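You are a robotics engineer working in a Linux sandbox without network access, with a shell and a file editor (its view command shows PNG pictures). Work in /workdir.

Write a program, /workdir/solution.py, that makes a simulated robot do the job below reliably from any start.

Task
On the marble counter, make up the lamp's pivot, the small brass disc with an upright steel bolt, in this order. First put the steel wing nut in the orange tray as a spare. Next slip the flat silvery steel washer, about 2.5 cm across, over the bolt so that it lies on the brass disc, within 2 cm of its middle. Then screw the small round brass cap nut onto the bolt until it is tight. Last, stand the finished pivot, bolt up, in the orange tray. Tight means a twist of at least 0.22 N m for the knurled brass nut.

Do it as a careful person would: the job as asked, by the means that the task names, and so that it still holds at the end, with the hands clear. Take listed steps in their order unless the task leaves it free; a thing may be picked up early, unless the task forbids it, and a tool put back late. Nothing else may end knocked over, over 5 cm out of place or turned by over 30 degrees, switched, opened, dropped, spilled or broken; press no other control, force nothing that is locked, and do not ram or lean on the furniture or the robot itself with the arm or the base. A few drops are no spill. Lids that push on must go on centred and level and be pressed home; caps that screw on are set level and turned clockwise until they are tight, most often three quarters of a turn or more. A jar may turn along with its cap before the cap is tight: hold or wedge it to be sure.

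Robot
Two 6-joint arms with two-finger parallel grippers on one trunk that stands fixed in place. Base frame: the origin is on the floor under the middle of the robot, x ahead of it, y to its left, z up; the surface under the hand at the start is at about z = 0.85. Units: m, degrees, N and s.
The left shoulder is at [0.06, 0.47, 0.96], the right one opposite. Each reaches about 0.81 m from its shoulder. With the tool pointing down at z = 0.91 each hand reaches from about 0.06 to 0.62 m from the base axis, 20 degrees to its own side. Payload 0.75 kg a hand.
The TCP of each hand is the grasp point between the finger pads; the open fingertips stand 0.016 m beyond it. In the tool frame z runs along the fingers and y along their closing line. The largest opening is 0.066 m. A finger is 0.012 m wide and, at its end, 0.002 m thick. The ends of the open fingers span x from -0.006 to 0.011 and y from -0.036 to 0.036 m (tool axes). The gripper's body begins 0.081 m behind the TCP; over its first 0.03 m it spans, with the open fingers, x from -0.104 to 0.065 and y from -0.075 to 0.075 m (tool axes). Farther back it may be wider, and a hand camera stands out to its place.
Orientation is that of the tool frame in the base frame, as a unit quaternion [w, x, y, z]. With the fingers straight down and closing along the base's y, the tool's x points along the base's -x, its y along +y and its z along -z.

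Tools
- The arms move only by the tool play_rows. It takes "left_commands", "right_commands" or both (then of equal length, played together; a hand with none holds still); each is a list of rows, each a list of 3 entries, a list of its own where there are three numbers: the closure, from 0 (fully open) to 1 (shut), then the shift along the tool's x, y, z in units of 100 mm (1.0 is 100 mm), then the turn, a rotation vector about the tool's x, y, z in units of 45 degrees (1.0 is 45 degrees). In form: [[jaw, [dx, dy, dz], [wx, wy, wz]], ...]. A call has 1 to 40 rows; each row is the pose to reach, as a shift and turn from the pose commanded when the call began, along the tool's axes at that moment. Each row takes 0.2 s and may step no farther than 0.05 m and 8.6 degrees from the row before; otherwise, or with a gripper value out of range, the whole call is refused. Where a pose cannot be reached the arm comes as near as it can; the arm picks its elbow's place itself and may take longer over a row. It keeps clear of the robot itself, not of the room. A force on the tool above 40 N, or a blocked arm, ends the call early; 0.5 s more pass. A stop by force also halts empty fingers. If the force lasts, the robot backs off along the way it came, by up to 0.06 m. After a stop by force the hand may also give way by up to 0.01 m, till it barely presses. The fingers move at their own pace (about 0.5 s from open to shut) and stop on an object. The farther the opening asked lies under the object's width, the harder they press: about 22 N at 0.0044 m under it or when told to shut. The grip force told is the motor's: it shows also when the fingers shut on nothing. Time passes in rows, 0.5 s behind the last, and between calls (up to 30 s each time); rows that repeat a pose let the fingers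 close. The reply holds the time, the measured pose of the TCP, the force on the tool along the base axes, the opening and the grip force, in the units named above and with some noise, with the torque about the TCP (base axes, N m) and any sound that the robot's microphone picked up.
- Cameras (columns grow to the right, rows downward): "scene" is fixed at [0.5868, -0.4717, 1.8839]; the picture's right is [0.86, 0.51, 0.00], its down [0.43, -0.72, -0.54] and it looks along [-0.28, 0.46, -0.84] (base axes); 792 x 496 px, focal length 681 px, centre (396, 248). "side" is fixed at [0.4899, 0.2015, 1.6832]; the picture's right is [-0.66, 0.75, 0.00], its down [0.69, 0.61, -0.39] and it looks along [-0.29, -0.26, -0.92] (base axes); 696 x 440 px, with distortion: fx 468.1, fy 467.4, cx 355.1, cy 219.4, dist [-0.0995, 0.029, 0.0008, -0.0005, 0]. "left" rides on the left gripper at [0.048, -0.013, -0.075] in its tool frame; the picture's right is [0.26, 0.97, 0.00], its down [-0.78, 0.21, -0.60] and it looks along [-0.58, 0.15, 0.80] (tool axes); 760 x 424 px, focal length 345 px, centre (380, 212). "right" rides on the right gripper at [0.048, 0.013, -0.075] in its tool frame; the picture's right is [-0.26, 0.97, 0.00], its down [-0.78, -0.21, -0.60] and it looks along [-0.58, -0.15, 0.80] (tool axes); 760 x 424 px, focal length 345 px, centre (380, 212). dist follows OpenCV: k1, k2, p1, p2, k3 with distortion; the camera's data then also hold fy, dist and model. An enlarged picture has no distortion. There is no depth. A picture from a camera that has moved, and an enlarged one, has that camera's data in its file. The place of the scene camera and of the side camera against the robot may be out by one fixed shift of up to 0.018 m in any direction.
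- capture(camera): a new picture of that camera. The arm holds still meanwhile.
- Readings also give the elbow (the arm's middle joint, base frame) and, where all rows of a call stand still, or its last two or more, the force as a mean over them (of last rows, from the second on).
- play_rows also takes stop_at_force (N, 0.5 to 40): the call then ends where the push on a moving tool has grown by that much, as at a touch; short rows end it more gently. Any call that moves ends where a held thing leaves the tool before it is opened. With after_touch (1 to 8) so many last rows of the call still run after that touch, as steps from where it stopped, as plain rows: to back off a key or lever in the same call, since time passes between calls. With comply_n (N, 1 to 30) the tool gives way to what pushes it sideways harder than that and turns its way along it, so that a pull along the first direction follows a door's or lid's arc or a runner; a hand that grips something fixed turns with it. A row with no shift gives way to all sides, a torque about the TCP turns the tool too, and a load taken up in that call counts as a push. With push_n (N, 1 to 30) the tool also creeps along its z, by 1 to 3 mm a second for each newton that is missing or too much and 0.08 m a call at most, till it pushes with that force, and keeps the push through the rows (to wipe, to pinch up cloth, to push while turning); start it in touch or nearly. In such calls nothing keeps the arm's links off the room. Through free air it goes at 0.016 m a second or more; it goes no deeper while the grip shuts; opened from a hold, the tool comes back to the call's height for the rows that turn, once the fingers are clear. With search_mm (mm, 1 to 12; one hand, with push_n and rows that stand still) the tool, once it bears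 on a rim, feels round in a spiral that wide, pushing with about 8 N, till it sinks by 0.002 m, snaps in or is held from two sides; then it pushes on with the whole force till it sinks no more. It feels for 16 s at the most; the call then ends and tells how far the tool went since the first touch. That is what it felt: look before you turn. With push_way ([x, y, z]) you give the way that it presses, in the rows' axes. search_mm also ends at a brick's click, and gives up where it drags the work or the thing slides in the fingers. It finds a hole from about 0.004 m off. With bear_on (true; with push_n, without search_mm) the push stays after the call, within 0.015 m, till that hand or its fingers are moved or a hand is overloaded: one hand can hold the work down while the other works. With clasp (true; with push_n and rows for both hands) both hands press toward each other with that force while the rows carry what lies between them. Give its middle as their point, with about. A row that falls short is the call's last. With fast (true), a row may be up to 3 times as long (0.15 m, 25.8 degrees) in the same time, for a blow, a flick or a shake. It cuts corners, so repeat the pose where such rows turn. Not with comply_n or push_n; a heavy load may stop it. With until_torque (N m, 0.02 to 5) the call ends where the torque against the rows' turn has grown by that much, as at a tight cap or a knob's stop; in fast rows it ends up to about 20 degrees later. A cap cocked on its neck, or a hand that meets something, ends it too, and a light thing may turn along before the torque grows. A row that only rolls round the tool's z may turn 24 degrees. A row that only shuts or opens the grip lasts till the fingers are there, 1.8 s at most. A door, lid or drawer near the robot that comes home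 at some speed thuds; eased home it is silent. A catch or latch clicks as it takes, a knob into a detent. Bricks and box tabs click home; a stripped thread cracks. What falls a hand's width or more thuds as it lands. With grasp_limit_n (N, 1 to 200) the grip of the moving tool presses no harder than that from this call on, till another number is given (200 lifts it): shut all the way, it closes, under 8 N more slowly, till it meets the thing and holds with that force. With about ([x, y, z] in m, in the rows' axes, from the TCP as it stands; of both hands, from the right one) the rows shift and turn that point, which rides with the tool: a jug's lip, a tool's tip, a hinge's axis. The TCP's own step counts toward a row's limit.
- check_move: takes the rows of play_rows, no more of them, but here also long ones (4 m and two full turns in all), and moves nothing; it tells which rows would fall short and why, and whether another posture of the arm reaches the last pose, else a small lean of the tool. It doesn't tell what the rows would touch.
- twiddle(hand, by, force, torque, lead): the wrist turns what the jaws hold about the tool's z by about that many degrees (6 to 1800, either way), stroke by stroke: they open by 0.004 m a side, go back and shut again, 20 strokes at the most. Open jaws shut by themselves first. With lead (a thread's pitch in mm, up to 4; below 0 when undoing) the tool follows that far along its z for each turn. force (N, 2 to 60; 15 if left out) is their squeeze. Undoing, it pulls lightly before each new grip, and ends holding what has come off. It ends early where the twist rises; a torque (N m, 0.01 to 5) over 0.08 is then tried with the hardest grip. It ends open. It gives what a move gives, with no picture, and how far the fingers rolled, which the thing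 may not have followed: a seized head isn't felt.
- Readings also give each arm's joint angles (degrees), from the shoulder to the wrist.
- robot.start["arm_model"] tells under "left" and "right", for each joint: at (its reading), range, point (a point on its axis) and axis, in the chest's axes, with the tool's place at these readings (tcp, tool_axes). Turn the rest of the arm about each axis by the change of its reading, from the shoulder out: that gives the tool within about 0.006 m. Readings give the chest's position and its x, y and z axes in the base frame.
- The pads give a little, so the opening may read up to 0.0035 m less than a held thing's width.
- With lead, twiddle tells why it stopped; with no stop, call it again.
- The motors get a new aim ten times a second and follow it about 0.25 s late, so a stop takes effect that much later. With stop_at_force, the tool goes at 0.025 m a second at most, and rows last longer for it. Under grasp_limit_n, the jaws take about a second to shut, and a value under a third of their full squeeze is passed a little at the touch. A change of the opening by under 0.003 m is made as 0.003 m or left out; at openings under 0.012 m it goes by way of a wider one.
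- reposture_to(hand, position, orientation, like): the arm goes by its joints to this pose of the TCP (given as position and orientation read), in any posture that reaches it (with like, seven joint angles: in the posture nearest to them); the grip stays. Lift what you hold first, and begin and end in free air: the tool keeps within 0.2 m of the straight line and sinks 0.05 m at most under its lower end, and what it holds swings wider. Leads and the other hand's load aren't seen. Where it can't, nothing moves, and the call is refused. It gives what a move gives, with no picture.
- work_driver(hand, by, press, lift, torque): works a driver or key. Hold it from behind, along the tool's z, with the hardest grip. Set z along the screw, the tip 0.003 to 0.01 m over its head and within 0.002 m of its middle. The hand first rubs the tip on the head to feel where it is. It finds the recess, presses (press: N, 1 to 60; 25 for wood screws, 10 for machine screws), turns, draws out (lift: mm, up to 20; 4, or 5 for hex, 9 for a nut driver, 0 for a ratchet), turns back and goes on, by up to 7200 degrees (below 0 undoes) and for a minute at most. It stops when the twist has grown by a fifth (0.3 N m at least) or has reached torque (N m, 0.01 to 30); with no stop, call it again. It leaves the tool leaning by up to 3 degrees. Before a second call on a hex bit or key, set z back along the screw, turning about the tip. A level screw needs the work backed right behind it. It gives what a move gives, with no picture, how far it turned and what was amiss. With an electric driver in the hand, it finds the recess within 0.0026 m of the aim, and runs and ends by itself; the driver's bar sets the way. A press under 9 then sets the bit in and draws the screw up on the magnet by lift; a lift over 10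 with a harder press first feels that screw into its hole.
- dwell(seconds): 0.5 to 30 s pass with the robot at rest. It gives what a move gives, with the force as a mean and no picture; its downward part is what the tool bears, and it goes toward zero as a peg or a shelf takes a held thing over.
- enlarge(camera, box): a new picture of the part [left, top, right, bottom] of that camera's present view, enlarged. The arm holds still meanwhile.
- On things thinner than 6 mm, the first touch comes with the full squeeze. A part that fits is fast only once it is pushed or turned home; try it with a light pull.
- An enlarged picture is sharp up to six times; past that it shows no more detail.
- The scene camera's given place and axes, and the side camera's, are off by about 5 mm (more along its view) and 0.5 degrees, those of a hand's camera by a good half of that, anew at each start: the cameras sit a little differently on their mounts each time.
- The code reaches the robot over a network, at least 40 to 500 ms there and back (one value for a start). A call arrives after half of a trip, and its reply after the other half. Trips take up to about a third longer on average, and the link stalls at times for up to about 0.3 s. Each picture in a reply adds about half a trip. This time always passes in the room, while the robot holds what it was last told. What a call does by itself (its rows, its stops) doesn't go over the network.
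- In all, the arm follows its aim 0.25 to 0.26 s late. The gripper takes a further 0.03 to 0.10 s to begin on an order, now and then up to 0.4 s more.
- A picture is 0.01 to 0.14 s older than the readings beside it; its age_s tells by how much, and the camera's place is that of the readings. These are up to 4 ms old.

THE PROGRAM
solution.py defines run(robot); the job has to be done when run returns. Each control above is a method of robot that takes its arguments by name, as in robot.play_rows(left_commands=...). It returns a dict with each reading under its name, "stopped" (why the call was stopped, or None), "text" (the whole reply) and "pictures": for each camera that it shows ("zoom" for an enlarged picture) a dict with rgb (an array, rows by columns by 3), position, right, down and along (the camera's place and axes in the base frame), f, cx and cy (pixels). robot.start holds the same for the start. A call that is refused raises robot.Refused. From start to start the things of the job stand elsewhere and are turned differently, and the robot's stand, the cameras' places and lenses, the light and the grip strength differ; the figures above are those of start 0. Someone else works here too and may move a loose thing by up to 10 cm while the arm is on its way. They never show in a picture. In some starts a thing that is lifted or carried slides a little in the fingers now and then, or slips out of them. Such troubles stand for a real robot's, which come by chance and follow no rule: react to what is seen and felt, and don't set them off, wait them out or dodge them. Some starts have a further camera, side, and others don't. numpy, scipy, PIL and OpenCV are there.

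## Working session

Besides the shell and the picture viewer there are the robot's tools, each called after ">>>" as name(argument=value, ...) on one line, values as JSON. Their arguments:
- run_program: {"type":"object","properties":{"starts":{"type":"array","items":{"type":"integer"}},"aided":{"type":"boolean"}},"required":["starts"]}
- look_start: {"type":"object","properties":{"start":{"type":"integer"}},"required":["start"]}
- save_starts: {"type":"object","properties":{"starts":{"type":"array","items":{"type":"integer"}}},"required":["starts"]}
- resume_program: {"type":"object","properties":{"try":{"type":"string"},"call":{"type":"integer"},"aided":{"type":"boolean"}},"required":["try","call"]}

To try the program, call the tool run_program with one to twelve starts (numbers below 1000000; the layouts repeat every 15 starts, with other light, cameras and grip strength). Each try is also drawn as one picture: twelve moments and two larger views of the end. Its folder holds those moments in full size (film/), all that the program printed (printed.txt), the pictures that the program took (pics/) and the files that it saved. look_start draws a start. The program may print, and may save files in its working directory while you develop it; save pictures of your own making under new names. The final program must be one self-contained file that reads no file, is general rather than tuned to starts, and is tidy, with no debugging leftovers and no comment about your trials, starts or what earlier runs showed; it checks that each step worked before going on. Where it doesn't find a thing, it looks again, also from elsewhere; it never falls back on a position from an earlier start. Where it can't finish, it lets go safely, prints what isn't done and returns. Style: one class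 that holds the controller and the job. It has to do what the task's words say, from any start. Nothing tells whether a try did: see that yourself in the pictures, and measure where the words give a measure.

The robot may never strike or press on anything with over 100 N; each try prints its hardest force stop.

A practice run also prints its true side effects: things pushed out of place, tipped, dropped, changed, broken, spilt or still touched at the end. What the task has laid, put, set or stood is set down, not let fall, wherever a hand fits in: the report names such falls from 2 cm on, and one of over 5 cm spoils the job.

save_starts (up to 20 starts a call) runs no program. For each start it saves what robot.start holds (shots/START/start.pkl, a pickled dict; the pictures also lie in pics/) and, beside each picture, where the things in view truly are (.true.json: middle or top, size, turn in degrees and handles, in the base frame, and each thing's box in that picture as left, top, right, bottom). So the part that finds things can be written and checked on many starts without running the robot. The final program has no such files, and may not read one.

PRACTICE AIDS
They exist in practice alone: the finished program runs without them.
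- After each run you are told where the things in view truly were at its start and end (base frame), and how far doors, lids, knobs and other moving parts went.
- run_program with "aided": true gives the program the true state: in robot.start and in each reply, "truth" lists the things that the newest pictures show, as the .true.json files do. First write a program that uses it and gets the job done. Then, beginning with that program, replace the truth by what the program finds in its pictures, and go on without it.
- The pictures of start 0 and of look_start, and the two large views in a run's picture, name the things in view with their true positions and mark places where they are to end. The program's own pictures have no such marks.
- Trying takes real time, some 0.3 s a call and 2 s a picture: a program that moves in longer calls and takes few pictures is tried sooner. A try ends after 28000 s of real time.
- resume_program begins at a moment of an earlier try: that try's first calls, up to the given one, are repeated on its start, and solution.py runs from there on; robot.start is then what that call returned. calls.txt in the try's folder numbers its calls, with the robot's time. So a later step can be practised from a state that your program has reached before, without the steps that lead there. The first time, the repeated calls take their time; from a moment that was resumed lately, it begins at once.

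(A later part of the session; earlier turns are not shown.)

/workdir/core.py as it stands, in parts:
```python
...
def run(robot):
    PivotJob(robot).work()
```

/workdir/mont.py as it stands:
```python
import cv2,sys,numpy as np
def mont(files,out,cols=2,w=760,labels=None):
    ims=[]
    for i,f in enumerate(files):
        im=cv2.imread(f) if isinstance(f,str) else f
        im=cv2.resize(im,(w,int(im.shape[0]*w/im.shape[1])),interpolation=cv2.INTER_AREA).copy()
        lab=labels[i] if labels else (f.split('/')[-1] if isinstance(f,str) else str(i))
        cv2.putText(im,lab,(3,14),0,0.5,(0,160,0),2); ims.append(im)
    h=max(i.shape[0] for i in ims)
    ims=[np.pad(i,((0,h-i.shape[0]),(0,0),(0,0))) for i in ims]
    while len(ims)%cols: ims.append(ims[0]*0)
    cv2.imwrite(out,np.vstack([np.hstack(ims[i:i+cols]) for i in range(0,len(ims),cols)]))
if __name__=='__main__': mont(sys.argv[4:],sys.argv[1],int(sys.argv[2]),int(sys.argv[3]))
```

>>> run_program(starts=[3,1,10,6,0,2,5,8], aided=true)

```text
start 3: the program ran to its end; ended at 423 s after 341 calls; force stops 0; side effects: none; picture: runs/017_start3/film.png
truly, at the start (base frame, m): wing nut middle [0.447, 0.071, 0.86], turned -148.0 degrees; orange sponge dish middle [0.332, -0.063, 0.861], turned 88.0 degrees; washer middle [0.367, 0.043, 0.851], turned -88.0 degrees; brass pivot disc middle [0.408, 0.17, 0.88], turned -119.0 degrees; orange sponge dish top [0.332, -0.063, 0.853], turned 88.0 degrees; knurled brass nut middle [0.33, 0.2, 0.859], turned -90.0 degrees; plywood offcut middle [0.303, -0.302, 0.856], turned -90.0 degrees; lamp arm middle [0.483, 0.338, 0.882], turned -172.0 degrees; lamp arm middle [0.473, 0.418, 0.882], turned -166.0 degrees; crumpled clear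 wrapper middle [0.6, 0.083, 0.854]; two-pin lamp plug middle [0.599, 0.257, 0.857], turned -90.0 degrees; wood block middle [0.666, 0.013, 0.861], turned -90.0 degrees; brass hub cover middle [0.652, 0.362, 0.913], turned -172.0 degrees
truly, at the end (base frame, m): wing nut middle [0.335, -0.026, 0.864], turned 177.0 degrees; orange sponge dish middle [0.333, -0.057, 0.861], turned 88.0 degrees; washer middle [0.412, 0.165, 0.856], turned -26.0 degrees; brass pivot disc middle [0.412, 0.165, 0.88], turned -82.0 degrees; orange sponge dish top [0.333, -0.057, 0.853], turned 88.0 degrees; plywood offcut middle [0.303, -0.302, 0.856], turned -90.0 degrees; lamp arm middle [0.473, 0.418, 0.882], turned -166.0 degrees; lamp arm middle [0.483, 0.338, 0.882], turned -172.0 degrees; knurled brass nut middle [0.412, 0.165, 0.915], turned 154.0 degrees; white carrier bag middle [0.435, 0.599, 0.877]; two-pin lamp plug middle [0.599, 0.257, 0.857], turned -90.0 degrees; brass hub cover middle [0.652, 0.362, 0.913], turned -172.0 degrees; heat gun middle [0.422, 0.7, 0.881], turned -98.0 degrees; heat gun cord middle [0.279, 0.433, 0.585]
truly, parts that move: left cupboard door turns from 0 (shut) to 100 (open) degrees: 2.2 at the start, 2.2 to 2.2 on the way, 2.2 at the end
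Done: find the things.
Done: put the wing nut in the tray.
Done: slip the washer over the bolt.
Done: start the cap nut on the bolt.
Trouble: the pivot is not where it was expected.
Trouble: the pivot is not where it was expected.
Trouble: the pivot is out of reach.
Trouble: the pivot is out of reach.
Trouble: the pivot is out of reach.
Trouble: the pivot is out of reach.
Not done: screw the cap nut tight.
Not done: stand the pivot in the tray.

start 1: the program ran to its end; ended at 650 s after 567 calls; force stops 0; side effects: none; picture: runs/017_start1/film.png
truly, at the start (base frame, m): wing nut middle [0.37, 0.029, 0.86], turned 112.0 degrees; orange sponge dish middle [0.338, -0.083, 0.861], turned -166.0 degrees; washer middle [0.283, 0.155, 0.851], turned 48.0 degrees; brass pivot disc middle [0.392, 0.106, 0.88], turned -68.0 degrees; orange sponge dish top [0.338, -0.083, 0.853], turned -166.0 degrees; knurled brass nut middle [0.33, 0.2, 0.859], turned -90.0 degrees; lamp arm middle [0.483, 0.338, 0.882], turned -172.0 degrees; lamp arm middle [0.473, 0.418, 0.882], turned -166.0 degrees; plywood offcut middle [0.303, -0.302, 0.856], turned -90.0 degrees; two-pin lamp plug middle [0.599, 0.256, 0.857], turned -90.0 degrees; brass hub cover middle [0.652, 0.362, 0.913], turned -172.0 degrees; crumpled clear wrapper middle [0.6, 0.083, 0.854]; long brown board middle [0.681, 0.25, 0.877], turned -75.0 degrees; white carrier bag middle [0.435, 0.599, 0.877]; wood block middle [0.666, 0.013, 0.861], turned -90.0 degrees
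truly, at the end (base frame, m): wing nut middle [0.31, -0.09, 0.864], turned -121.0 degrees; orange sponge dish middle [0.34, -0.084, 0.861], turned -166.0 degrees; washer middle [0.425, 0.095, 0.856], turned -97.0 degrees; brass pivot disc middle [0.426, 0.094, 0.88], turned 147.0 degrees; orange sponge dish top [0.34, -0.084, 0.853], turned -166.0 degrees; plywood offcut middle [0.303, -0.302, 0.856], turned -90.0 degrees; lamp arm middle [0.473, 0.418, 0.882], turned -166.0 degrees; lamp arm middle [0.483, 0.338, 0.882], turned -172.0 degrees; white carrier bag middle [0.435, 0.599, 0.877]; knurled brass nut middle [0.426, 0.094, 0.91], turned -93.0 degrees; two-pin lamp plug middle [0.599, 0.256, 0.857], turned -90.0 degrees; brass hub cover middle [0.652, 0.362, 0.913], turned -172.0 degrees; heat gun middle [0.422, 0.7, 0.881], turned -98.0 degrees; heat gun cord middle [0.279, 0.433, 0.585]
truly, parts that move: left cupboard door turns from 0 (shut) to 100 (open) degrees: 2.2 at the start, 2.2 to 2.2 on the way, 2.2 at the end
Done: find the things.
Done: put the wing nut in the tray.
Done: slip the washer over the bolt.
Done: start the cap nut on the bolt.
Trouble: the pivot is not where it was expected.
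Trouble: the pivot is not where it was expected.
Trouble: the pivot is not where it was expected.
Trouble: the pivot is not where it was expected.
Trouble: the pivot is not where it was expected.
Trouble: the pivot is not where it was expected.
Not done: screw the cap nut tight.
Not done: stand the pivot in the tray.

start 10: the program ran to its end; ended at 756 s after 619 calls; force stops 0; side effects: none; picture: runs/017_start10/film.png
truly, at the start (base frame, m): wing nut middle [0.469, 0.02, 0.86], turned -163.0 degrees; orange sponge dish middle [0.362, -0.136, 0.861], turned 95.0 degrees; washer middle [0.327, 0.099, 0.851], turned -135.0 degrees; brass pivot disc middle [0.454, 0.099, 0.88], turned -40.0 degrees; orange sponge dish top [0.362, -0.136, 0.853], turned 95.0 degrees; knurled brass nut middle [0.38, 0.15, 0.859], turned -90.0 degrees; plywood offcut middle [0.353, -0.352, 0.856], turned -90.0 degrees; lamp arm middle [0.533, 0.288, 0.882], turned -172.0 degrees; crumpled clear wrapper middle [0.65, 0.033, 0.854]; lamp arm middle [0.523, 0.368, 0.882], turned -166.0 degrees; wood block middle [0.716, -0.037, 0.861], turned -90.0 degrees
truly, at the end (base frame, m): wing nut middle [0.362, -0.099, 0.864], turned -130.0 degrees; orange sponge dish middle [0.362, -0.135, 0.861], turned 95.0 degrees; washer middle [0.386, 0.133, 0.856], turned 96.0 degrees; brass pivot disc middle [0.387, 0.134, 0.88], turned 176.0 degrees; orange sponge dish top [0.362, -0.135, 0.853], turned 95.0 degrees; plywood offcut middle [0.353, -0.352, 0.856], turned -90.0 degrees; knurled brass nut middle [0.387, 0.134, 0.911], turned -127.0 degrees; lamp arm middle [0.523, 0.368, 0.882], turned -166.0 degrees; white carrier bag middle [0.485, 0.549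, 0.877]; lamp arm middle [0.533, 0.288, 0.882], turned -172.0 degrees; heat gun middle [0.472, 0.65, 0.881], turned -98.0 degrees; heat gun cord middle [0.329, 0.383, 0.585]
truly, parts that move: left cupboard door turns from 0 (shut) to 100 (open) degrees: 2.2 at the start, 2.2 to 2.2 on the way, 2.2 at the end
Done: find the things.
Done: put the wing nut in the tray.
Done: slip the washer over the bolt.
Done: start the cap nut on the bolt.
Trouble: the cap nut does not show on the bolt.
Trouble: the pivot is not where it was expected.
Trouble: the pivot is not where it was expected.
Trouble: the pivot is not where it was expected.
Trouble: the pivot is not where it was expected.
Trouble: the pivot is not where it was expected.
Not done: screw the cap nut tight.
Not done: stand the pivot in the tray.

start 6: the program ran to its end; ended at 542 s after 361 calls; force stops 0; side effects: none; picture: runs/017_start6/film.png
truly, at the start (base frame, m): wing nut middle [0.3, 0.063, 0.86], turned -13.0 degrees; orange sponge dish middle [0.413, -0.071, 0.861], turned 72.0 degrees; washer middle [0.284, 0.168, 0.851], turned 144.0 degrees; brass pivot disc middle [0.369, 0.126, 0.88], turned -94.0 degrees; orange sponge dish top [0.413, -0.071, 0.853], turned 72.0 degrees; knurled brass nut middle [0.33, 0.2, 0.859], turned -90.0 degrees; lamp arm middle [0.483, 0.338, 0.882], turned -172.0 degrees; plywood offcut middle [0.303, -0.302, 0.856], turned -90.0 degrees; lamp arm middle [0.473, 0.418, 0.882], turned -166.0 degrees; crumpled clear wrapper middle [0.6, 0.083, 0.854]; two-pin lamp plug middle [0.599, 0.256, 0.857], turned -90.0 degrees; wood block middle [0.666, 0.013, 0.861], turned -90.0 degrees; brass hub cover middle [0.652, 0.362, 0.913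], turned -172.0 degrees
truly, at the end (base frame, m): wing nut middle [0.405, -0.1, 0.864], turned -61.0 degrees; orange sponge dish middle [0.413, -0.072, 0.861], turned 72.0 degrees; washer middle [0.376, 0.12, 0.856], turned 157.0 degrees; brass pivot disc middle [0.376, 0.119, 0.88], turned -89.0 degrees; orange sponge dish top [0.413, -0.072, 0.853], turned 72.0 degrees; plywood offcut middle [0.303, -0.302, 0.856], turned -90.0 degrees; lamp arm middle [0.473, 0.418, 0.882], turned -166.0 degrees; lamp arm middle [0.483, 0.338, 0.882], turned -172.0 degrees; knurled brass nut middle [0.376, 0.119, 0.915], turned -56.0 degrees; white carrier bag middle [0.435, 0.599, 0.877]; two-pin lamp plug middle [0.599, 0.256, 0.857], turned -90.0 degrees; brass hub cover middle [0.652, 0.362, 0.913], turned -172.0 degrees; heat gun middle [0.422, 0.7, 0.881], turned -98.0 degrees; heat gun cord middle [0.279, 0.433, 0.585]
Done: find the things.
Done: put the wing nut in the tray.
Trouble: row 1 steps farther than a row can; nothing moved.
Done: slip the washer over the bolt.
Done: start the cap nut on the bolt.
Trouble: the pivot is not where it was expected.
Trouble: the pivot is out of reach.
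Trouble: the pivot is out of reach.
Trouble: the pivot is out of reach.
Trouble: the pivot is out of reach.
Trouble: the pivot is out of reach.
Not done: screw the cap nut tight.
Not done: stand the pivot in the tray.

start 0: the program ran to its end; ended at 1359 s after 1101 calls; force stops 0; side effects: none; picture: runs/017_start0/film.png
truly, at the start (base frame, m): wing nut middle [0.332, 0.106, 0.86], turned 119.0 degrees; orange sponge dish middle [0.351, -0.04, 0.861], turned 51.0 degrees; washer middle [0.429, 0.06, 0.851], turned 166.0 degrees; brass pivot disc middle [0.451, 0.174, 0.88], turned 18.0 degrees; orange sponge dish top [0.351, -0.04, 0.853], turned 51.0 degrees; knurled brass nut middle [0.38, 0.2, 0.859], turned -90.0 degrees; lamp arm middle [0.533, 0.338, 0.882], turned -172.0 degrees; plywood offcut middle [0.353, -0.302, 0.856], turned -90.0 degrees; lamp arm middle [0.523, 0.418, 0.882], turned -166.0 degrees; two-pin lamp plug middle [0.649, 0.256, 0.857], turned -90.0 degrees; crumpled clear wrapper middle [0.65, 0.083, 0.854]; brass hub cover middle [0.702, 0.362, 0.913], turned -172.0 degrees; long brown board middle [0.731, 0.25, 0.877], turned -75.0 degrees; white carrier bag middle [0.485, 0.599, 0.877]
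truly, at the end (base frame, m): wing nut middle [0.374, -0.017, 0.863], turned 127.0 degrees; orange sponge dish middle [0.35, -0.041, 0.861], turned 51.0 degrees; washer middle [0.339, -0.051, 0.86], turned 3.0 degrees; brass pivot disc middle [0.338, -0.051, 0.884], turned -141.0 degrees; orange sponge dish top [0.35, -0.041, 0.853], turned 51.0 degrees; plywood offcut middle [0.353, -0.302, 0.856], turned -90.0 degrees; lamp arm middle [0.523, 0.418, 0.882], turned -166.0 degrees; lamp arm middle [0.533, 0.338, 0.882], turned -172.0 degrees; knurled brass nut middle [0.338, -0.051, 0.912], turned -72.0 degrees; white carrier bag middle [0.485, 0.599, 0.877]
truly, parts that move: left cupboard door turns from 0 (shut) to 100 (open) degrees: 2.2 at the start, 2.2 to 2.2 on the way, 2.2 at the end
Done: find the things.
Trouble: the wing nut is not where it was expected.
Done: put the wing nut in the tray.
Done: slip the washer over the bolt.
Trouble: the cap nut does not sit well in the fingers.
Done: start the cap nut on the bolt.
Trouble: the pivot is not where it was expected.
Trouble: the pivot is not where it was expected.
Trouble: the pivot is not where it was expected.
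Twist on the nut (N m): [0.06 0.05 0.04 0.03 0.01 0.02 0.02 0.01 0.   0.01 0.06 0.03 0.   0.03]
Trouble: the cap nut is not tight yet.
Trouble: the pivot is not where it was expected.
Twist on the nut (N m): [0.2  0.26 0.32 0.26 0.24 0.19 0.13 0.12 0.24 0.33 0.23 0.17 0.12 0.14]
Done: screw the cap nut tight.
Done: stand the pivot in the tray.

start 2: the program ran to its end; ended at 1129 s after 834 calls; force stops 0; side effects: none; picture: runs/017_start2/film.png
truly, at the start (base frame, m): wing nut middle [0.328, -0.04, 0.86], turned -89.0 degrees; orange sponge dish middle [0.464, -0.086, 0.861], turned -105.0 degrees; washer middle [0.432, 0.075, 0.851], turned -77.0 degrees; brass pivot disc middle [0.478, 0.142, 0.88], turned -9.0 degrees; orange sponge dish top [0.464, -0.086, 0.853], turned -105.0 degrees; knurled brass nut middle [0.38, 0.15, 0.859], turned -90.0 degrees; plywood offcut middle [0.353, -0.352, 0.856], turned -90.0 degrees; lamp arm middle [0.533, 0.288, 0.882], turned -172.0 degrees; lamp arm middle [0.523, 0.368, 0.882], turned -166.0 degrees; crumpled clear wrapper middle [0.65, 0.033, 0.854]
truly, at the end (base frame, m): wing nut middle [0.456, -0.117, 0.864], turned 165.0 degrees; orange sponge dish middle [0.464, -0.086, 0.861], turned -105.0 degrees; washer middle [0.353, 0.073, 0.856], turned -150.0 degrees; brass pivot disc middle [0.353, 0.073, 0.88], turned -80.0 degrees; orange sponge dish top [0.464, -0.086, 0.853], turned -105.0 degrees; plywood offcut middle [0.353, -0.352, 0.856], turned -90.0 degrees; lamp arm middle [0.523, 0.368, 0.882], turned -166.0 degrees; white carrier bag middle [0.485, 0.549, 0.877]; lamp arm middle [0.533, 0.288, 0.882], turned -172.0 degrees; knurled brass nut middle [0.353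, 0.073, 0.911], turned -136.0 degrees; heat gun middle [0.472, 0.65, 0.881], turned -98.0 degrees; heat gun cord middle [0.329, 0.383, 0.585]
truly, parts that move: mixer tap spout turns from 0 (shut) to 60 (open) degrees: 0 at the start, 0 to 0 on the way, 0 at the end
Done: find the things.
Done: put the wing nut in the tray.
Trouble: the pivot is not where it was expected.
Trouble: the pivot is not where it was expected.
Trouble: the pivot has slipped from the fingers.
Done: slip the washer over the bolt.
Done: start the cap nut on the bolt.
Trouble: the pivot is not where it was expected.
Trouble: the pivot is not where it was expected.
Trouble: the cap nut does not show on the bolt.
Trouble: the pivot is not where it was expected.
Trouble: the pivot is not where it was expected.
Trouble: the pivot is not where it was expected.
Not done: screw the cap nut tight.
Not done: stand the pivot in the tray.

start 5: the program ran to its end; ended at 698 s after 600 calls; force stops 0; side effects: none; picture: runs/017_start5/film.png
truly, at the start (base frame, m): wing nut middle [0.287, 0.005, 0.86], turned -102.0 degrees; orange sponge dish middle [0.417, -0.096, 0.861], turned -82.0 degrees; washer middle [0.444, 0.1, 0.851], turned 129.0 degrees; brass pivot disc middle [0.416, 0.187, 0.88], turned -178.0 degrees; orange sponge dish top [0.417, -0.096, 0.853], turned -82.0 degrees; knurled brass nut middle [0.33, 0.2, 0.859], turned -90.0 degrees; lamp arm middle [0.483, 0.338, 0.882], turned -172.0 degrees; plywood offcut middle [0.303, -0.302, 0.856], turned -90.0 degrees; lamp arm middle [0.473, 0.418, 0.882], turned -166.0 degrees; two-pin lamp plug middle [0.599, 0.256, 0.857], turned -90.0 degrees; brass hub cover middle [0.652, 0.362, 0.913], turned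 -172.0 degrees; crumpled clear wrapper middle [0.6, 0.083, 0.854]; long brown board middle [0.681, 0.25, 0.877], turned -75.0 degrees; white carrier bag middle [0.435, 0.599, 0.877]; wood block middle [0.666, 0.013, 0.861], turned -90.0 degrees
truly, at the end (base frame, m): wing nut middle [0.422, -0.128, 0.864], turned -172.0 degrees; orange sponge dish middle [0.417, -0.096, 0.861], turned -82.0 degrees; washer middle [0.426, 0.166, 0.856], turned 137.0 degrees; brass pivot disc middle [0.426, 0.167, 0.88], turned -170.0 degrees; orange sponge dish top [0.417, -0.096, 0.853], turned -82.0 degrees; plywood offcut middle [0.303, -0.302, 0.856], turned -90.0 degrees; lamp arm middle [0.473, 0.418, 0.882], turned -166.0 degrees; lamp arm middle [0.483, 0.338, 0.882], turned -172.0 degrees; knurled brass nut middle [0.426, 0.167, 0.913], turned -127.0 degrees; two-pin lamp plug middle [0.599, 0.256, 0.857], turned -90.0 degrees; brass hub cover middle [0.652, 0.362, 0.913], turned -172.0 degrees; heat gun cord middle [0.279, 0.433, 0.585]
truly, parts that move: mixer tap spout turns from 0 (shut) to 60 (open) degrees: 0 at the start, 0 to 0 on the way, 0 at the end
Done: find the things.
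Done: put the wing nut in the tray.
Done: slip the washer over the bolt.
Done: start the cap nut on the bolt.
Trouble: the pivot is not where it was expected.
Trouble: the pivot is not where it was expected.
Trouble: the pivot is not where it was expected.
Trouble: the pivot is not where it was expected.
Trouble: the pivot is not where it was expected.
Trouble: the pivot is not where it was expected.
Not done: screw the cap nut tight.
Not done: stand the pivot in the tray.

start 8: the program ran to its end; ended at 784 s after 577 calls; force stops 0; side effects: none; picture: runs/017_start8/film.png
truly, at the start (base frame, m): wing nut middle [0.28, -0.047, 0.86], turned -72.0 degrees; orange sponge dish middle [0.38, -0.07, 0.861], turned 0.0 degrees; washer middle [0.345, 0.008, 0.851], turned -21.0 degrees; brass pivot disc middle [0.372, 0.136, 0.88], turned 90.0 degrees; orange sponge dish top [0.38, -0.07, 0.853], turned 0.0 degrees; knurled brass nut middle [0.33, 0.2, 0.859], turned -90.0 degrees; lamp arm middle [0.483, 0.338, 0.882], turned -172.0 degrees; plywood offcut middle [0.303, -0.302, 0.856], turned -90.0 degrees; lamp arm middle [0.473, 0.418, 0.882], turned -166.0 degrees; two-pin lamp plug middle [0.599, 0.256, 0.857], turned -90.0 degrees; crumpled clear wrapper middle [0.6, 0.083, 0.854]; brass hub cover middle [0.652, 0.362, 0.913], turned -172.0 degrees; long brown board middle [0.681, 0.25, 0.877], turned -75.0 degrees; wood block middle [0.666, 0.013, 0.861], turned -90.0 degrees
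truly, at the end (base frame, m): wing nut middle [0.347, -0.069, 0.864], turned -89.0 degrees; orange sponge dish middle [0.38, -0.07, 0.861], turned 0.0 degrees; washer middle [0.403, 0.104, 0.856], turned -36.0 degrees; brass pivot disc middle [0.404, 0.104, 0.88], turned 46.0 degrees; orange sponge dish top [0.38, -0.07, 0.853], turned 0.0 degrees; plywood offcut middle [0.303, -0.302, 0.856], turned -90.0 degrees; lamp arm middle [0.473, 0.418, 0.882], turned -166.0 degrees; lamp arm middle [0.483, 0.338, 0.882], turned -172.0 degrees; white carrier bag middle [0.435, 0.599, 0.877]; knurled brass nut middle [0.404, 0.104, 0.911], turned -131.0 degrees; two-pin lamp plug middle [0.599, 0.256, 0.857], turned -90.0 degrees; brass hub cover middle [0.652, 0.362, 0.913], turned -172.0 degrees; heat gun middle [0.422, 0.7, 0.881], turned -98.0 degrees; heat gun cord middle [0.279, 0.433, 0.585]
truly, parts that move: left cupboard door turns from 0 (shut) to 100 (open) degrees: 2.2 at the start, 2.2 to 2.2 on the way, 2.2 at the end
Done: find the things.
Done: put the wing nut in the tray.
Done: slip the washer over the bolt.
Done: start the cap nut on the bolt.
Trouble: the pivot is not where it was expected.
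Trouble: the pivot is not where it was expected.
Trouble: the pivot is not where it was expected.
Trouble: the pivot is not where it was expected.
Trouble: the pivot is not where it was expected.
Trouble: the pivot is not where it was expected.
Not done: screw the cap nut tight.
Not done: stand the pivot in the tray.
```

```bash
cd /workdir; sec(){ awk "/> $2/{p=1} p" runs/$1/out.txt | head -$3 | cut -c1-200; }; sec 017_start1 run_nut_down 48; echo; sec 017_start3 run_nut_down 40
```

```text
227 > run_nut_down  t478
227  > find pivot t478
231  sight x1 pivot q0.70/0.98 at(395.0 107.2) moved(1.2 -0.3) piv@(393 107 30) t0 y-67 cap@(393 107 66) t0 y110
232  nut_height x1 q0.49/1.00 56.9
234  settle x2 miss(1.2 -0.2 0.7) L tips(392.4 108.8 67.8) z(0.3 -0.1) r0 lag(1 0 -1) F(-12 13 -3) w44.2
237  sight x1 pivot q0.68/1.00 at(395.1 107.1) moved(0.2 -0.1) piv@(393 107 30) t0 y-67 cap@(393 107 66) t0 y110
239  settle x2 miss(-0.1 0.2 -1.3) L tips(393.9 108.4 63.8) z(0.1 -0.1) r0 lag(1 0 -3) F(-8 7 -0) w44.2
242  lower x3 miss(-1.0 1.2 -0.2) L tips(394.8 107.3 56.6) z(0.2 -0.1) r0 lag(-1 3 -5) F(-3 3 2) w44.2 
244  set_opening x1 L tips(397.2 104.6 53.3) z(-0.1 0.0) r-159 lag(-1 2 -2) F(-1 -1 2) w27.0 grip20
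245  press x1 9 L tips(397.0 104.8 52.9) z(0.0 0.2) r-160 lag(-2 5 -14) F(2 -2 11) w27.0
248  press x1 -9 L tips(399.0 107.4 51.3) z(-0.1 0.4) r160 lag(-1 0 -1) F(1 -1 4) w27.0
248  stroke x4 cap@(394 108 65) t0 y150 piv@(394 108 30) t0 y-68
252  sight x1 pivot q0.68/0.82 at(396.7 107.5) moved(1.6 0.3) piv@(395 107 30) t0 y-49 cap@(395 107 65) t0 y-50
253  nut_height x1 q0.36/0.62 57.7
258  settle x5 miss(-0.2 -0.0 0.3) L tips(395.5 108.9 68.9) z(0.0 -0.1) r0 lag(-1 1 15) F(15 -16 -0) w27.0
261  sight RAISED q0.34/0.90
261 ## Trouble: the pivot is not where it was expected.
261 > clear_hands  t554
262  set_opening x1 L tips(395.0 109.6 69.6) z(-0.2 -0.0) r0 lag(-0 0 14) F(5 -4 -6) w44.0 grip0
264  travel x2 L tips(395.1 110.1 97.5) z(-0.4 0.4) r0 lag(-0 -0 16) F(2 -0 -7) w44.0 
266 > run_nut_down  t561
266  > find pivot t561
270   travel x4 L tips(253.6 377.0 159.3) z(0.2 -0.2) r-23 lag(-4 3 1) F(10 -6 2) w44.0 
272   travel x2 R tips(285.8 -162.1 168.8) z(-7.7 0.7) r-49 lag(-1 2 -4) F(-10 -12 -7) w24.8 
278   travel x2 R tips(251.6 -377.7 162.2) z(-0.6 0.8) r-23 lag(-2 -2 -0) F(10 5 3) w24.8 
281   travel x3 L tips(285.4 31.5 165.5) z(-7.0 2.4) r-45 lag(-0 -0 -1) F(-13 21 -8) w44.0 
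287  travel x2 L tips(398.4 103.2 100.5) z(0.1 0.1) r-45 lag(1 2 13) F(15 -17 3) w44.0 
291  sight x1 pivot q0.68/0.92 at(400.0 105.6) moved(0.4 0.9) piv@(397 105 30) t0 y-49 cap@(397 105 65) t0 y-50
292  nut_height x1 q0.41/1.00 56.8
295  settle x3 miss(-0.9 -0.0 -0.0) L tips(399.5 107.0 68.3) z(0.1 0.0) r-0 lag(-3 0 -6) F(2 -1 5) w44.0
298  sight x1 pivot q0.73/1.00 at(400.3 105.2) moved(0.2 -0.4) piv@(397 105 30) t0 y-49 cap@(397 105 65) t0 y-50
300  settle x2 miss(0.6 0.0 -0.8) L tips(398.2 106.6 63.1) z(0.1 -0.0) r-1 lag(-2 0 -6) F(1 -1 5) w44.0
303  lower x3 miss(0.3 0.2 0.6) L tips(398.5 106.4 55.7) z(0.1 -0.0) r-1 lag(-1 0 -6) F(-1 -0 4) w44.0 
305  set_opening x1 L tips(400.8 101.9 51.8) z(-0.2 0.1) r-160 lag(-0 0 -2) F(-0 -1 2) w26.0 grip20
306  press x1 9 L tips(400.8 102.0 51.6) z(-0.1 0.3) r-160 lag(-2 4 -14) F(2 -2 10) w26.2
309  press x1 -9 L tips(403.1 104.8 49.4) z(-0.4 0.5) r160 lag(-1 -1 -1) F(-9 10 -1) w26.2
309  stroke x4 cap@(398 106 64) t0 y-9 piv@(398 105 30) t0 y-51
313  sight x1 pivot q0.71/0.80 at(402.9 103.2) moved(2.7 -2.1) piv@(400 102 30) t0 y74 cap@(400 102 64) t0 y150
314  nut_height x1 q0.37/0.55 55.5
316  settle x2 miss(0.6 0.3 0.9) L tips(401.0 104.3 66.1) z(-0.2 0.3) r-0 lag(0 0 15) F(-3 4 -7) w26.2
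319  sight RAISED q0.18/0.92
319 ## Trouble: the pivot is not where it was expected.
319 > clear_hands  t675
320  set_opening x1 L tips(402.3 103.5 67.2) z(0.1 -0.1) r-0 lag(-1 1 14) F(10 -11 -1) w44.2 grip0
322  travel x2 L tips(402.5 104.3 97.6) z(-0.2 0.4) r-0 lag(-1 -0 17) F(1 -2 -7) w44.2 
324 > run_nut_down  t683
324  > find pivot t683
328   travel x4 L tips(252.6 379.1 159.4) z(-0.2 -0.1) r-22 lag(-3 1 1) F(9 -5 3) w44.2 

238 > run_nut_down  t533
238  > find pivot t533
242  sight x1 pivot q0.68/1.00 at(406.4 170.5) moved(1.3 -1.3) piv@(408 169 30) t0 y-121 cap@(408 169 66) t0 y113
243  nut_height x1 q0.51/1.00 57.0
245  settle x2 miss(-0.0 0.2 0.5) L tips(404.9 171.7 68.1) z(0.4 -0.1) r0 lag(1 -0 -1) F(-13 10 -3) w44.0
248  sight x1 pivot q0.70/1.00 at(406.1 170.8) moved(-0.3 0.3) piv@(408 169 30) t0 y-121 cap@(408 169 66) t0 y113
250  settle x2 miss(-0.5 0.3 -1.7) L tips(405.2 171.8 64.2) z(0.3 -0.1) r0 lag(-0 1 -5) F(2 -4 6) w44.0
253  lower x3 miss(-0.6 -0.2 1.7) L tips(405.2 172.4 54.8) z(0.1 -0.2) r1 lag(-1 1 -5) F(3 -1 6) w44.0 
255  set_opening x1 L tips(408.3 168.9 52.6) z(-0.1 0.1) r-160 lag(-1 1 -2) F(-3 2 3) w27.0 grip25
256  press x1 9 L tips(408.7 169.0 52.0) z(0.0 -0.0) r-160 lag(-3 4 -12) F(10 -7 16) w27.0
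259  press x1 -9 L tips(409.1 171.4 50.5) z(-0.0 0.4) r160 lag(-0 -0 -2) F(-2 2 3) w27.0
259  stroke x4 cap@(409 170 65) t0 y153 piv@(409 170 30) t0 y-123
263  sight x1 pivot q0.70/0.82 at(407.1 171.8) moved(1.0 0.9) piv@(409 170 30) t0 y-122 cap@(409 170 65) t0 y-48
264  nut_height x1 q0.42/0.60 56.6
266  settle x2 miss(1.0 0.3 2.0) L tips(404.6 172.8 66.2) z(-0.5 0.5) r0 lag(2 -1 18) F(0 -1 -10) w26.6
269  sight RAISED q0.38/0.88
269 ## Trouble: the pivot is not where it was expected.
269 > clear_hands  t607
270  set_opening x1 L tips(405.3 172.4 68.4) z(-0.2 0.2) r0 lag(2 -0 16) F(1 -1 -8) w43.7 grip0
272  travel x2 L tips(404.3 173.1 96.6) z(-0.5 0.5) r0 lag(1 -1 3) F(-2 2 -0) w43.7 
274 > run_nut_down  t616
274  > find pivot t616
277   travel x3 L tips(251.4 379.4 159.9) z(0.1 -0.3) r-24 lag(-1 1 0) F(10 -5 3) w43.7 
279   travel x2 R tips(284.9 -162.7 166.0) z(-7.5 0.7) r-50 lag(0 3 -1) F(-10 -14 -7) w65.9 
285   travel x2 R tips(251.0 -378.5 159.9) z(-0.1 1.0) r-25 lag(-1 -1 1) F(11 7 5) w65.9 
288   travel x3 L tips(287.5 31.6 164.3) z(-7.5 2.2) r-48 lag(-2 -0 0) F(-12 22 -10) w43.7 
294  travel x2 L tips(407.4 168.9 100.1) z(-0.4 -0.0) r-40 lag(1 1 12) F(15 -14 3) w43.7 
298  sight x1 pivot q0.71/1.00 at(408.5 169.9) moved(0.1 -0.2) piv@(411 168 30) t0 y-122 cap@(411 168 66) t0 y-47
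299  nut_height x1 q0.50/1.00 56.5
301  settle x2 miss(-0.5 -1.0 -0.9) L tips(407.5 172.2 68.9) z(0.1 -0.1) r0 lag(-1 -0 -4) F(1 -0 5) w43.7
304  sight x1 pivot q0.73/1.00 at(408.4 170.0) moved(-0.1 0.1) piv@(411 168 30) t0 y-122 cap@(411 168 66) t0 y-47
306  settle x2 miss(-0.2 0.1 -1.6) L tips(407.1 171.2 63.6) z(-0.1 -0.0) r-0 lag(-2 0 -6) F(3 -2 5) w43.7
309  lower x3 miss(0.1 0.2 0.1) L tips(406.8 171.1 55.9) z(0.3 0.0) r-0 lag(-2 0 -5) F(3 -1 7) w43.7 
311  set_opening x1 L tips(408.9 167.1 53.5) z(0.0 0.2) r-160 lag(-0 0 -3) F(-8 7 1) w26.3 grip25
312  press x1 9 L tips(409.0 167.2 53.1) z(0.0 0.2) r-160 lag(-3 4 -13) F(1 -1 11) w26.3
315  press x1 -9 L tips(410.6 169.3 50.1) z(-0.0 0.5) r160 lag(-1 -1 -1) F(2 -2 5) w26.3
315  stroke x4 cap@(410 168 64) t0 y-6 piv@(410 168 30) t0 y-122
319  sight x1 pivot q0.71/0.82 at(408.4 168.7) moved(-0.0 -1.3) piv@(410 167 30) t0 y-82 cap@(410 167 65) t0 y153
320  nut_height x1 q0.46/0.60 55.6
322  settle x2 miss(0.5 -0.1 1.1) L tips(406.4 170.1 66.0) z(-0.4 0.3) r0 lag(2 -1 17) F(3 -3 -8) w26.3
```

```bash
cd /workdir && cat > sec.sh <<'EOF'
# sec.sh run from to
awk -v a=$2 -v b=$3 '$1>=a && $1<=b' runs/$1/out.txt | cut -c1-${4:-190}
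EOF
grep -h '##' runs/017_start{0,2,6}/out.txt | cut -c1-90; sh sec.sh 017_start0 30 62;
```

```text
30 ## Done: find the things.
43 ## Trouble: the wing nut is not where it was expected.
142 ## Done: put the wing nut in the tray.
213 ## Done: slip the washer over the bolt.
261 ## Trouble: the cap nut does not sit well in the fingers.
364 ## Done: start the cap nut on the bolt.
458 ## Trouble: the pivot is not where it was expected.
524 ## Trouble: the pivot is not where it was expected.
593 ## Trouble: the pivot is not where it was expected.
768  ## Twist on the nut (N m): [0.06 0.05 0.04 0.03 0.01 0.02 0.02 0.01 0.   0.01 0.06 0.
791 ## Trouble: the cap nut is not tight yet.
826 ## Trouble: the pivot is not where it was expected.
997  ## Twist on the nut (N m): [0.2  0.26 0.32 0.26 0.24 0.19 0.13 0.12 0.24 0.33 0.23 0.
1023 ## Done: screw the cap nut tight.
1097 ## Done: stand the pivot in the tray.
30 ## Done: find the things.
94 ## Done: put the wing nut in the tray.
131 ## Trouble: the pivot is not where it was expected.
167 ## Trouble: the pivot is not where it was expected.
213 ## Trouble: the pivot has slipped from the fingers.
378 ## Done: slip the washer over the bolt.
442 ## Done: start the cap nut on the bolt.
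477 ## Trouble: the pivot is not where it was expected.
582 ## Trouble: the pivot is not where it was expected.
628 ## Trouble: the cap nut does not show on the bolt.
722 ## Trouble: the pivot is not where it was expected.
773 ## Trouble: the pivot is not where it was expected.
825 ## Trouble: the pivot is not where it was expected.
834 ## Not done: screw the cap nut tight.
834 ## Not done: stand the pivot in the tray.
30 ## Done: find the things.
98 ## Done: put the wing nut in the tray.
127 ## Trouble: row 1 steps farther than a row can; nothing moved.
222 ## Done: slip the washer over the bolt.
281 ## Done: start the cap nut on the bolt.
344 ## Trouble: the pivot is not where it was expected.
358 ## Trouble: the pivot is out of reach.
358 ## Trouble: the pivot is out of reach.
358 ## Trouble: the pivot is out of reach.
358 ## Trouble: the pivot is out of reach.
358 ## Trouble: the pivot is out of reach.
360 ## Not done: screw the cap nut tight.
360 ## Not done: stand the pivot in the tray.
30 survey x31 tray(351.1 -41.8) pivot(450.9 171.2) cap nut(380.2 197.1) washer(428.5 57.6) wing nut(331.8 103.4)
30 ## Done: find the things.
30 > stow_wing_nut  t78
30  > find tray wing nut t78
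30  > pick left wing nut 10 t78
33   travel x3 R tips(252.5 -377.6 161.6) z(-0.2 0.8) r-24 lag(-3 -2 -1) F(12 6 5) w66.1 
34   travel x1 L tips(324.5 120.3 125.3) z(5.0 -8.5) r8 lag(0 -4 -1) F(-8 12 -2) w25.2 
37   sight x1 wing nut q0.69/1.00 at(332.0 103.6) moved(0.1 0.2) win@(332 106 10) t0 y119
40   settle x3 miss(1.0 0.8 0.4) L tips(329.2 106.1 37.5) z(5.0 -8.8) r8 lag(0 3 -6) F(3 -4 7) w25.2
43   sight RAISED q0.06/1.00
43 ## Trouble: the wing nut is not where it was expected.
43 > clear_hands  t122
44  set_opening x1 L tips(330.9 108.4 37.1) z(5.2 -8.3) r8 lag(0 2 -5) F(0 0 4) w44.2 grip0
46  travel x2 L tips(325.1 116.6 102.0) z(5.5 -8.6) r8 lag(-0 1 9) F(10 -16 3) w44.2 
48 > stow_wing_nut  t132
48  > find tray wing nut t132
51   travel x3 L tips(253.3 379.9 162.7) z(0.1 -0.4) r-25 lag(-3 -0 -3) F(9 -6 4) w44.2 
53   travel x2 R tips(285.4 -163.3 166.5) z(-7.5 0.4) r-50 lag(-0 3 -2) F(-11 -14 -8) w66.1 
59   travel x2 R tips(250.1 -379.6 158.1) z(-0.5 0.7) r-24 lag(-0 -0 3) F(12 6 5) w66.1 
62   travel x3 L tips(288.2 34.6 165.3) z(-7.3 2.3) r-45 lag(-3 -3 -1) F(-14 26 -13) w44.2 
```

```bash
cd /workdir && sh sec.sh 017_start0 63 82; echo; sh sec.sh 017_start0 228 262;  echo; sh sec.sh 017_start2 94 214
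```

```text
66  > pick left wing nut 10 t179
67   travel x1 L tips(402.8 97.9 123.4) z(4.7 -8.9) r15 lag(1 0 13) F(15 -17 4) w25.2 
70   sight x1 wing nut q0.67/1.00 at(411.1 84.6) moved(0.2 0.4) win@(412 87 10) t0 y117
72   settle x2 miss(0.0 -1.4 -0.8) L tips(409.4 89.3 38.7) z(4.9 -9.2) r17 lag(-2 -1 -5) F(-3 4 4) w25.2
75   sight x1 wing nut q0.64/1.00 at(411.2 84.7) moved(0.0 0.1) win@(412 87 10) t0 y117
77   settle x2 miss(0.0 -0.3 0.6) L tips(411.3 84.6 14.3) z(4.4 -8.8) r17 lag(-1 -1 -3) F(-0 2 4) w25.2
80   sight x1 wing nut q0.62/1.00 at(411.1 84.6) moved(-0.1 -0.1) win@(412 87 10) t0 y117

228   sight x1 cap nut q0.68/1.00 at(379.7 197.1) moved(-0.1 0.0) cap@(380 200 9) t0 y-90
236   settle x8 miss(0.5 -0.8 0.2) L tips(377.8 199.2 7.3) z(-0.1 0.2) r4 lag(2 -1 -1) F(-9 9 1) w44.0
241   lower x5 miss(-1.0 0.7 2.3) L tips(379.3 197.8 -0.8) z(0.4 -0.2) r4 lag(-2 2 -4) F(1 -2 3) w44.0 
242   set_opening x1 L tips(379.0 197.5 -0.9) z(0.2 -0.4) r4 lag(-2 2 -4) F(1 -2 5) w26.3 grip22
245  travel x3 L tips(446.8 173.3 80.2) z(-0.2 -0.0) r-6 lag(2 -0 -1) F(-17 12 -4) w26.3 cap@(448 175 87) t0 y-76
251  sight_hold x1 q0.45/0.65 hold(1.1 0.3 19.1) up(0.0 0.0) cap@(452 172 88) t1 y77
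252  sight x1 pivot q0.68/0.90 at(449.8 172.3) moved(-0.5 0.4) piv@(451 175 30) t0 y18
258  settle x6 miss(-0.3 -0.4 1.4) L tips(451.3 171.4 70.7) z(-0.1 0.2) r-161 lag(-1 1 2) F(-2 2 -1) w26.3
261  sight_hold x1 q0.34/0.70 hold(1.1 0.3 19.1) up(0.0 0.0) cap@(452 175 78) t0 y79
261 ## Trouble: the cap nut does not sit well in the fingers.
261 > clear_hands  t552
261  > put left t552

94   sight x1 wing nut q0.73/1.00 at(457.8 -115.0) moved(-0.2 -0.8) win@(456 -117 14) t0 y165
94 ## Done: put the wing nut in the tray.
94 > lay_washer  t233
94  > find pivot t233
94  > find pivot washer t233
94  > pick left washer 0 t233
98   travel x4 R tips(252.4 -377.5 158.6) z(0.1 0.6) r-29 lag(-2 -2 1) F(10 6 3) w24.5 
101   travel x3 L tips(431.5 76.2 110.8) z(0.2 -0.4) r-2 lag(-1 0 -2) F(-22 24 -8) w38.1 
104   sight x1 washer q0.91/1.00 at(430.2 76.4) moved(-0.2 -0.2) was@(432 75 1) t0 y-77
106   settle x2 miss(-0.5 -1.1 -1.0) L tips(430.7 77.5 36.0) z(-0.1 0.2) r-2 lag(-1 -1 -2) F(3 -2 4) w38.1
109   sight x1 washer q0.88/1.00 at(430.3 76.5) moved(0.1 0.1) was@(432 75 1) t0 y-77
111   settle x2 miss(0.1 0.5 -0.6) L tips(430.2 76.0 12.6) z(0.2 -0.3) r-2 lag(-2 1 -6) F(-1 0 4) w38.1
114   sight x1 washer q0.77/1.00 at(430.2 76.4) moved(-0.1 -0.1) was@(432 75 1) t0 y-77
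116   settle x2 miss(0.5 0.2 -1.1) L tips(429.7 76.2 7.1) z(0.1 -0.1) r-2 lag(-1 1 -7) F(-0 -1 6) w38.1
122   press x1 -4 L tips(429.8 76.0 -0.7) z(-0.0 0.1) r-2 lag(2 1 -6) F(-16 16 4) w37.8
122   lower x6 miss(0.4 0.5 -1.8) L tips(429.8 76.0 -0.7) z(-0.0 0.1) r-2 lag(2 1 -6) F(-16 16 4) w37.8 
123   set_opening x1 L tips(431.7 76.5 -0.6) z(0.2 -0.1) r-2 lag(-0 1 -6) F(-1 1 9) w22.9 grip34
123  > put left pivot t288
127   travel x4 L tips(476.2 142.8 75.1) z(-0.3 -0.3) r7 lag(-1 2 17) F(22 -18 2) w22.9 was@(478 141 77) t1 y-78
130   sight_hold x1 q0.81/0.82 hold(2.4 0.1 17.0) up(2.8 -0.0) was@(478 141 77) t1 y-78
131   sight RAISED q0.03/0.77
131 ## Trouble: the pivot is not where it was expected.
131 > clear_hands  t309
131  > put left t309
134   travel x3 L tips(428.6 94.2 42.2) z(-1.9 1.3) r-0 lag(-1 1 -8) F(4 -3 6) w22.9 was@(431 92 44) t2 y-77
137   sight_hold x1 q0.77/0.88 hold(2.2 0.5 17.5) up(0.1 0.0) was@(431 92 44) t2 y-77
138   settle x1 miss(0.7 0.4 1.8) L tips(426.8 95.4 8.7) z(-0.6 0.7) r-1 lag(2 -0 16) F(20 -20 -1) w22.9
141   sight_hold x1 q0.81/0.88 hold(2.5 0.2 16.7) up(0.4 0.0) was@(428 94 11) t1 y-77
145   settle x4 miss(0.2 -0.0 1.1) L tips(427.6 95.8 3.5) z(-0.0 0.3) r-1 lag(2 2 13) F(16 -18 -0) w22.9
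146   lower x1 miss(0.3 -1.1 -0.1) L tips(427.5 96.9 0.7) z(-0.1 0.2) r-1 lag(0 2 -4) F(-12 11 0) w22.9 was@(430 96 2) t0 y-78
147   set_opening x1 L tips(427.9 97.3 0.7) z(-0.1 0.3) r-1 lag(-0 2 -4) F(-1 2 -0) w37.8 grip0
149   travel x2 L tips(428.1 96.4 98.8) z(-0.3 0.4) r-0 lag(-0 1 17) F(-3 4 -8) w37.8 
152   sight x1 washer q0.92/1.00 at(427.5 97.5) moved(-0.4 0.7) was@(430 96 1) t0 y-78
152 > lay_washer  t359
152  > find pivot t359
156   travel x4 L tips(251.1 379.1 156.8) z(-0.2 -0.7) r-25 lag(-1 1 3) F(11 -6 3) w37.8 
158   travel x2 R tips(285.0 -162.5 166.4) z(-7.4 0.6) r-52 lag(0 3 -2) F(-9 -13 -7) w24.5 
162  > pick right pivot 20 t380
164   travel x2 R tips(484.4 -315.8 116.5) z(17.3 10.7) r12 lag(0 -2 -4) F(0 2 7) w43.7 
167   sight RAISED q0.22/0.35
167 ## Trouble: the pivot is not where it was expected.
167 > clear_hands  t391
167 > lay_washer  t391
167  > find pivot t391
170   travel x3 R tips(285.0 -162.0 167.4) z(-7.4 0.5) r-50 lag(0 2 -3) F(-8 -12 -6) w43.7 
176   travel x2 R tips(250.1 -378.2 159.5) z(-0.6 0.7) r-28 lag(-0 -2 2) F(8 6 5) w43.7 
179   travel x3 L tips(284.8 32.3 167.4) z(-7.2 1.9) r-47 lag(1 -1 -3) F(-14 25 -12) w37.8 
183  > pick left pivot 10 t427
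185   travel x2 L tips(489.9 94.8 116.7) z(6.6 -7.2) r4 lag(3 -1 -2) F(-22 18 -5) w43.7 
188   sight x1 pivot q0.92/0.67 at(497.4 88.4) moved(-0.2 -0.3) piv@(499 86 30) t0 y-10
190   settle x2 miss(-0.4 -0.4 0.6) L tips(495.5 91.1 79.3) z(7.2 -7.1) r4 lag(-2 0 -4) F(9 -5 6) w43.7
193   sight x1 pivot q0.79/0.67 at(497.5 88.3) moved(0.2 -0.1) piv@(499 86 30) t0 y-10
195   settle x2 miss(1.1 -0.3 0.9) L tips(497.0 88.1 55.9) z(7.1 -6.8) r4 lag(-0 0 -5) F(-4 5 4) w43.7
198   sight x1 pivot q0.82/0.72 at(497.5 88.3) moved(0.0 0.0) piv@(499 86 30) t0 y-10
206   settle x8 miss(0.3 -0.6 0.8) L tips(499.4 86.8 50.1) z(6.7 -6.9) r4 lag(1 1 3) F(-16 14 -4) w43.7
210   lower x4 miss(-0.8 0.2 0.5) L tips(500.4 86.1 44.4) z(7.0 -7.1) r4 lag(-1 1 -1) F(9 -8 5) w43.7 
211   set_opening x1 L tips(500.5 86.1 44.1) z(7.1 -7.1) r4 lag(-1 1 -1) F(-0 1 3) w8.7 grip33
211  > put left t477
212   !! play_rows stopped in row 5 (left hand): the held thing left the tool; the commanded pose is now the measured one
213   travel x2 L tips(500.8 85.3 67.5) z(7.3 -7.3) r4 lag(-0 1 -3) F(12 -10 6) w0.0 
213 ## Trouble: the pivot has slipped from the fingers.
213 > clear_hands  t483
214  set_opening x1 L tips(500.8 85.3 67.5) z(7.3 -7.3) r4 lag(-0 1 -3) F(-5 6 -2) w44.0 grip0
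```

```bash
cd /workdir && sh sec.sh 017_start2 214 312 | grep -v settle; python3 fv.py 017_start0:251,261 017_start2:198 017_start1:253,314
```

```text
214  set_opening x1 L tips(500.8 85.3 67.5) z(7.3 -7.3) r4 lag(-0 1 -3) F(-5 6 -2) w44.0 grip0
216  travel x2 L tips(495.9 89.9 103.9) z(7.7 -7.6) r4 lag(0 -0 15) F(27 -23 6) w44.0 
218 > lay_washer  t491
218  > find pivot t491
222   travel x4 L tips(251.7 380.6 159.6) z(0.4 -0.8) r-25 lag(-2 -1 0) F(10 -7 4) w44.0 
224   travel x2 R tips(285.0 -162.4 165.3) z(-7.9 0.7) r-51 lag(-0 3 -1) F(-9 -13 -8) w43.7 
230   travel x2 R tips(250.8 -379.7 159.5) z(-1.1 0.6) r-27 lag(-1 -0 2) F(9 5 6) w43.7 
233   travel x3 L tips(286.1 33.8 170.0) z(-6.6 1.7) r-46 lag(-1 -3 -6) F(-14 26 -12) w44.0 
237  > pick left pivot 10 t533
239   travel x2 L tips(490.0 95.8 122.1) z(7.0 -7.2) r4 lag(3 -1 -6) F(-21 18 -6) w44.0 
242   sight x1 pivot q0.92/0.63 at(497.3 89.1) moved(-0.2 -0.5) piv@(499 87 30) t0 y-10
247   sight x1 pivot q0.78/0.67 at(497.3 89.4) moved(0.0 0.3) piv@(499 87 30) t0 y-10
252   sight x1 pivot q0.83/0.67 at(497.2 89.4) moved(-0.1 -0.1) piv@(499 87 30) t0 y-10
258   lower x3 miss(-0.2 0.9 0.6) L tips(499.5 86.4 44.3) z(7.1 -7.1) r4 lag(-1 1 -9) F(7 -5 6) w44.0 
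259   set_opening x1 L tips(499.8 86.1 43.9) z(7.1 -7.2) r4 lag(-1 1 -8) F(17 -15 13) w8.7 grip33
259  > put left t570
264   travel x5 L tips(331.5 95.3 78.5) z(5.3 -8.5) r6 lag(-2 -2 10) F(13 -16 0) w8.7 piv@(332 97 64) t0 y-25
267   sight_hold x1 q0.93/0.53 hold(14.5 0.0 58.0) up(-11.1 -0.0) piv@(331 97 65) t0 y-25
273   sight_hold x1 q0.90/0.52 hold(14.5 0.2 57.8) up(-12.7 -0.0) piv@(329 96 37) t1 y-25
292   lower x11 miss(-1.1 1.7 -0.6) L tips(330.2 92.0 44.0) z(6.8 -11.9) r7 lag(-3 6 -19) F(1 -1 10) w8.7 piv@(330 96 30) t0 y-24
293   set_opening x1 L tips(330.4 91.7 44.1) z(7.0 -12.0) r7 lag(-4 6 -19) F(4 -5 3) w43.7 grip0
295   travel x2 L tips(322.8 103.5 104.8) z(7.7 -12.3) r7 lag(1 0 7) F(10 -15 1) w43.7 
298   sight x1 pivot q0.72/0.57 at(328.6 95.7) moved(-1.0 2.4) piv@(330 96 30) t0 y-24
298  > find pivot washer t652
298  > pick left washer 0 t652
299   travel x1 L tips(426.2 96.0 108.9) z(0.3 -0.6) r-0 lag(1 1 -7) F(-18 19 -8) w37.8 
302   sight x1 washer q0.92/1.00 at(427.7 97.3) moved(0.2 -0.2) was@(430 96 1) t0 y-78
307   sight x1 washer q0.87/1.00 at(427.8 97.5) moved(0.1 0.2) was@(430 96 1) t0 y-78
312   sight x1 washer q0.78/1.00 at(427.8 97.4) moved(0.1 -0.1) was@(430 96 1) t0 y-78
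```

View /workdir/v/a.jpg

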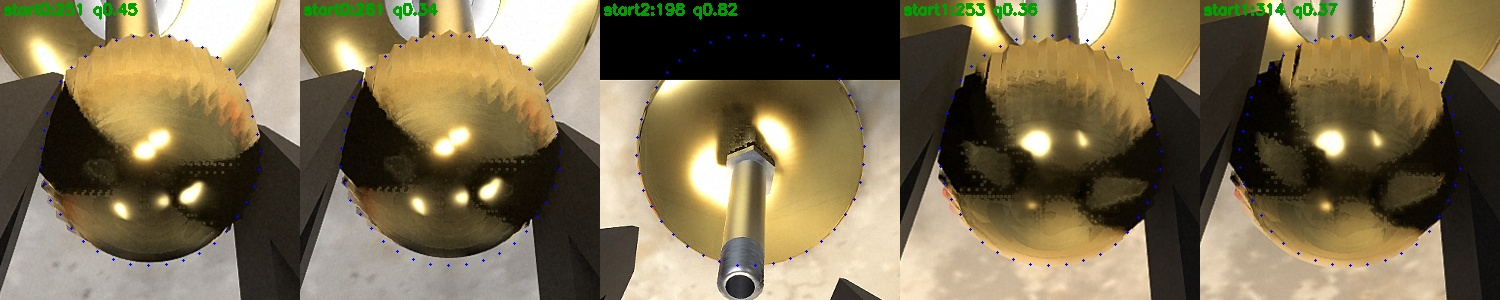

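```bash
cd /workdir && for s in 0 1 3 5 8; do grep 'sight x1 cap nut' runs/017_start$s/out.txt | head -3 | tail -1 | cut -c1-60; done; python3 - <<'EOF'
import subprocess,re
a=[]
for s in (0,1,3,5,8):
    l=[x for x in open(f'runs/017_start{s}/out.txt') if 'sight x1 cap nut' in x][2]; a.append(f'017_start{s}:{l.split()[0]}')
for s in (0,1,3,5,8):
    l=[x for x in open(f'runs/017_start{s}/out.txt') if 'nut_height' in x][0]; a.append(f'017_start{s}:{l.split()[0]}')
subprocess.run(['python3','fv.py']+a)
EOF
```

```text
228   sight x1 cap nut q0.68/1.00 at(379.7 197.1) moved(-0.1
176   sight x1 cap nut q0.60/1.00 at(329.9 200.9) moved(-0.3
185   sight x1 cap nut q0.65/1.00 at(327.3 201.2) moved(0.2 
201   sight x1 cap nut q0.69/1.00 at(330.7 197.8) moved(0.1 
186   sight x1 cap nut q0.69/1.00 at(330.6 200.9) moved(-0.1
```

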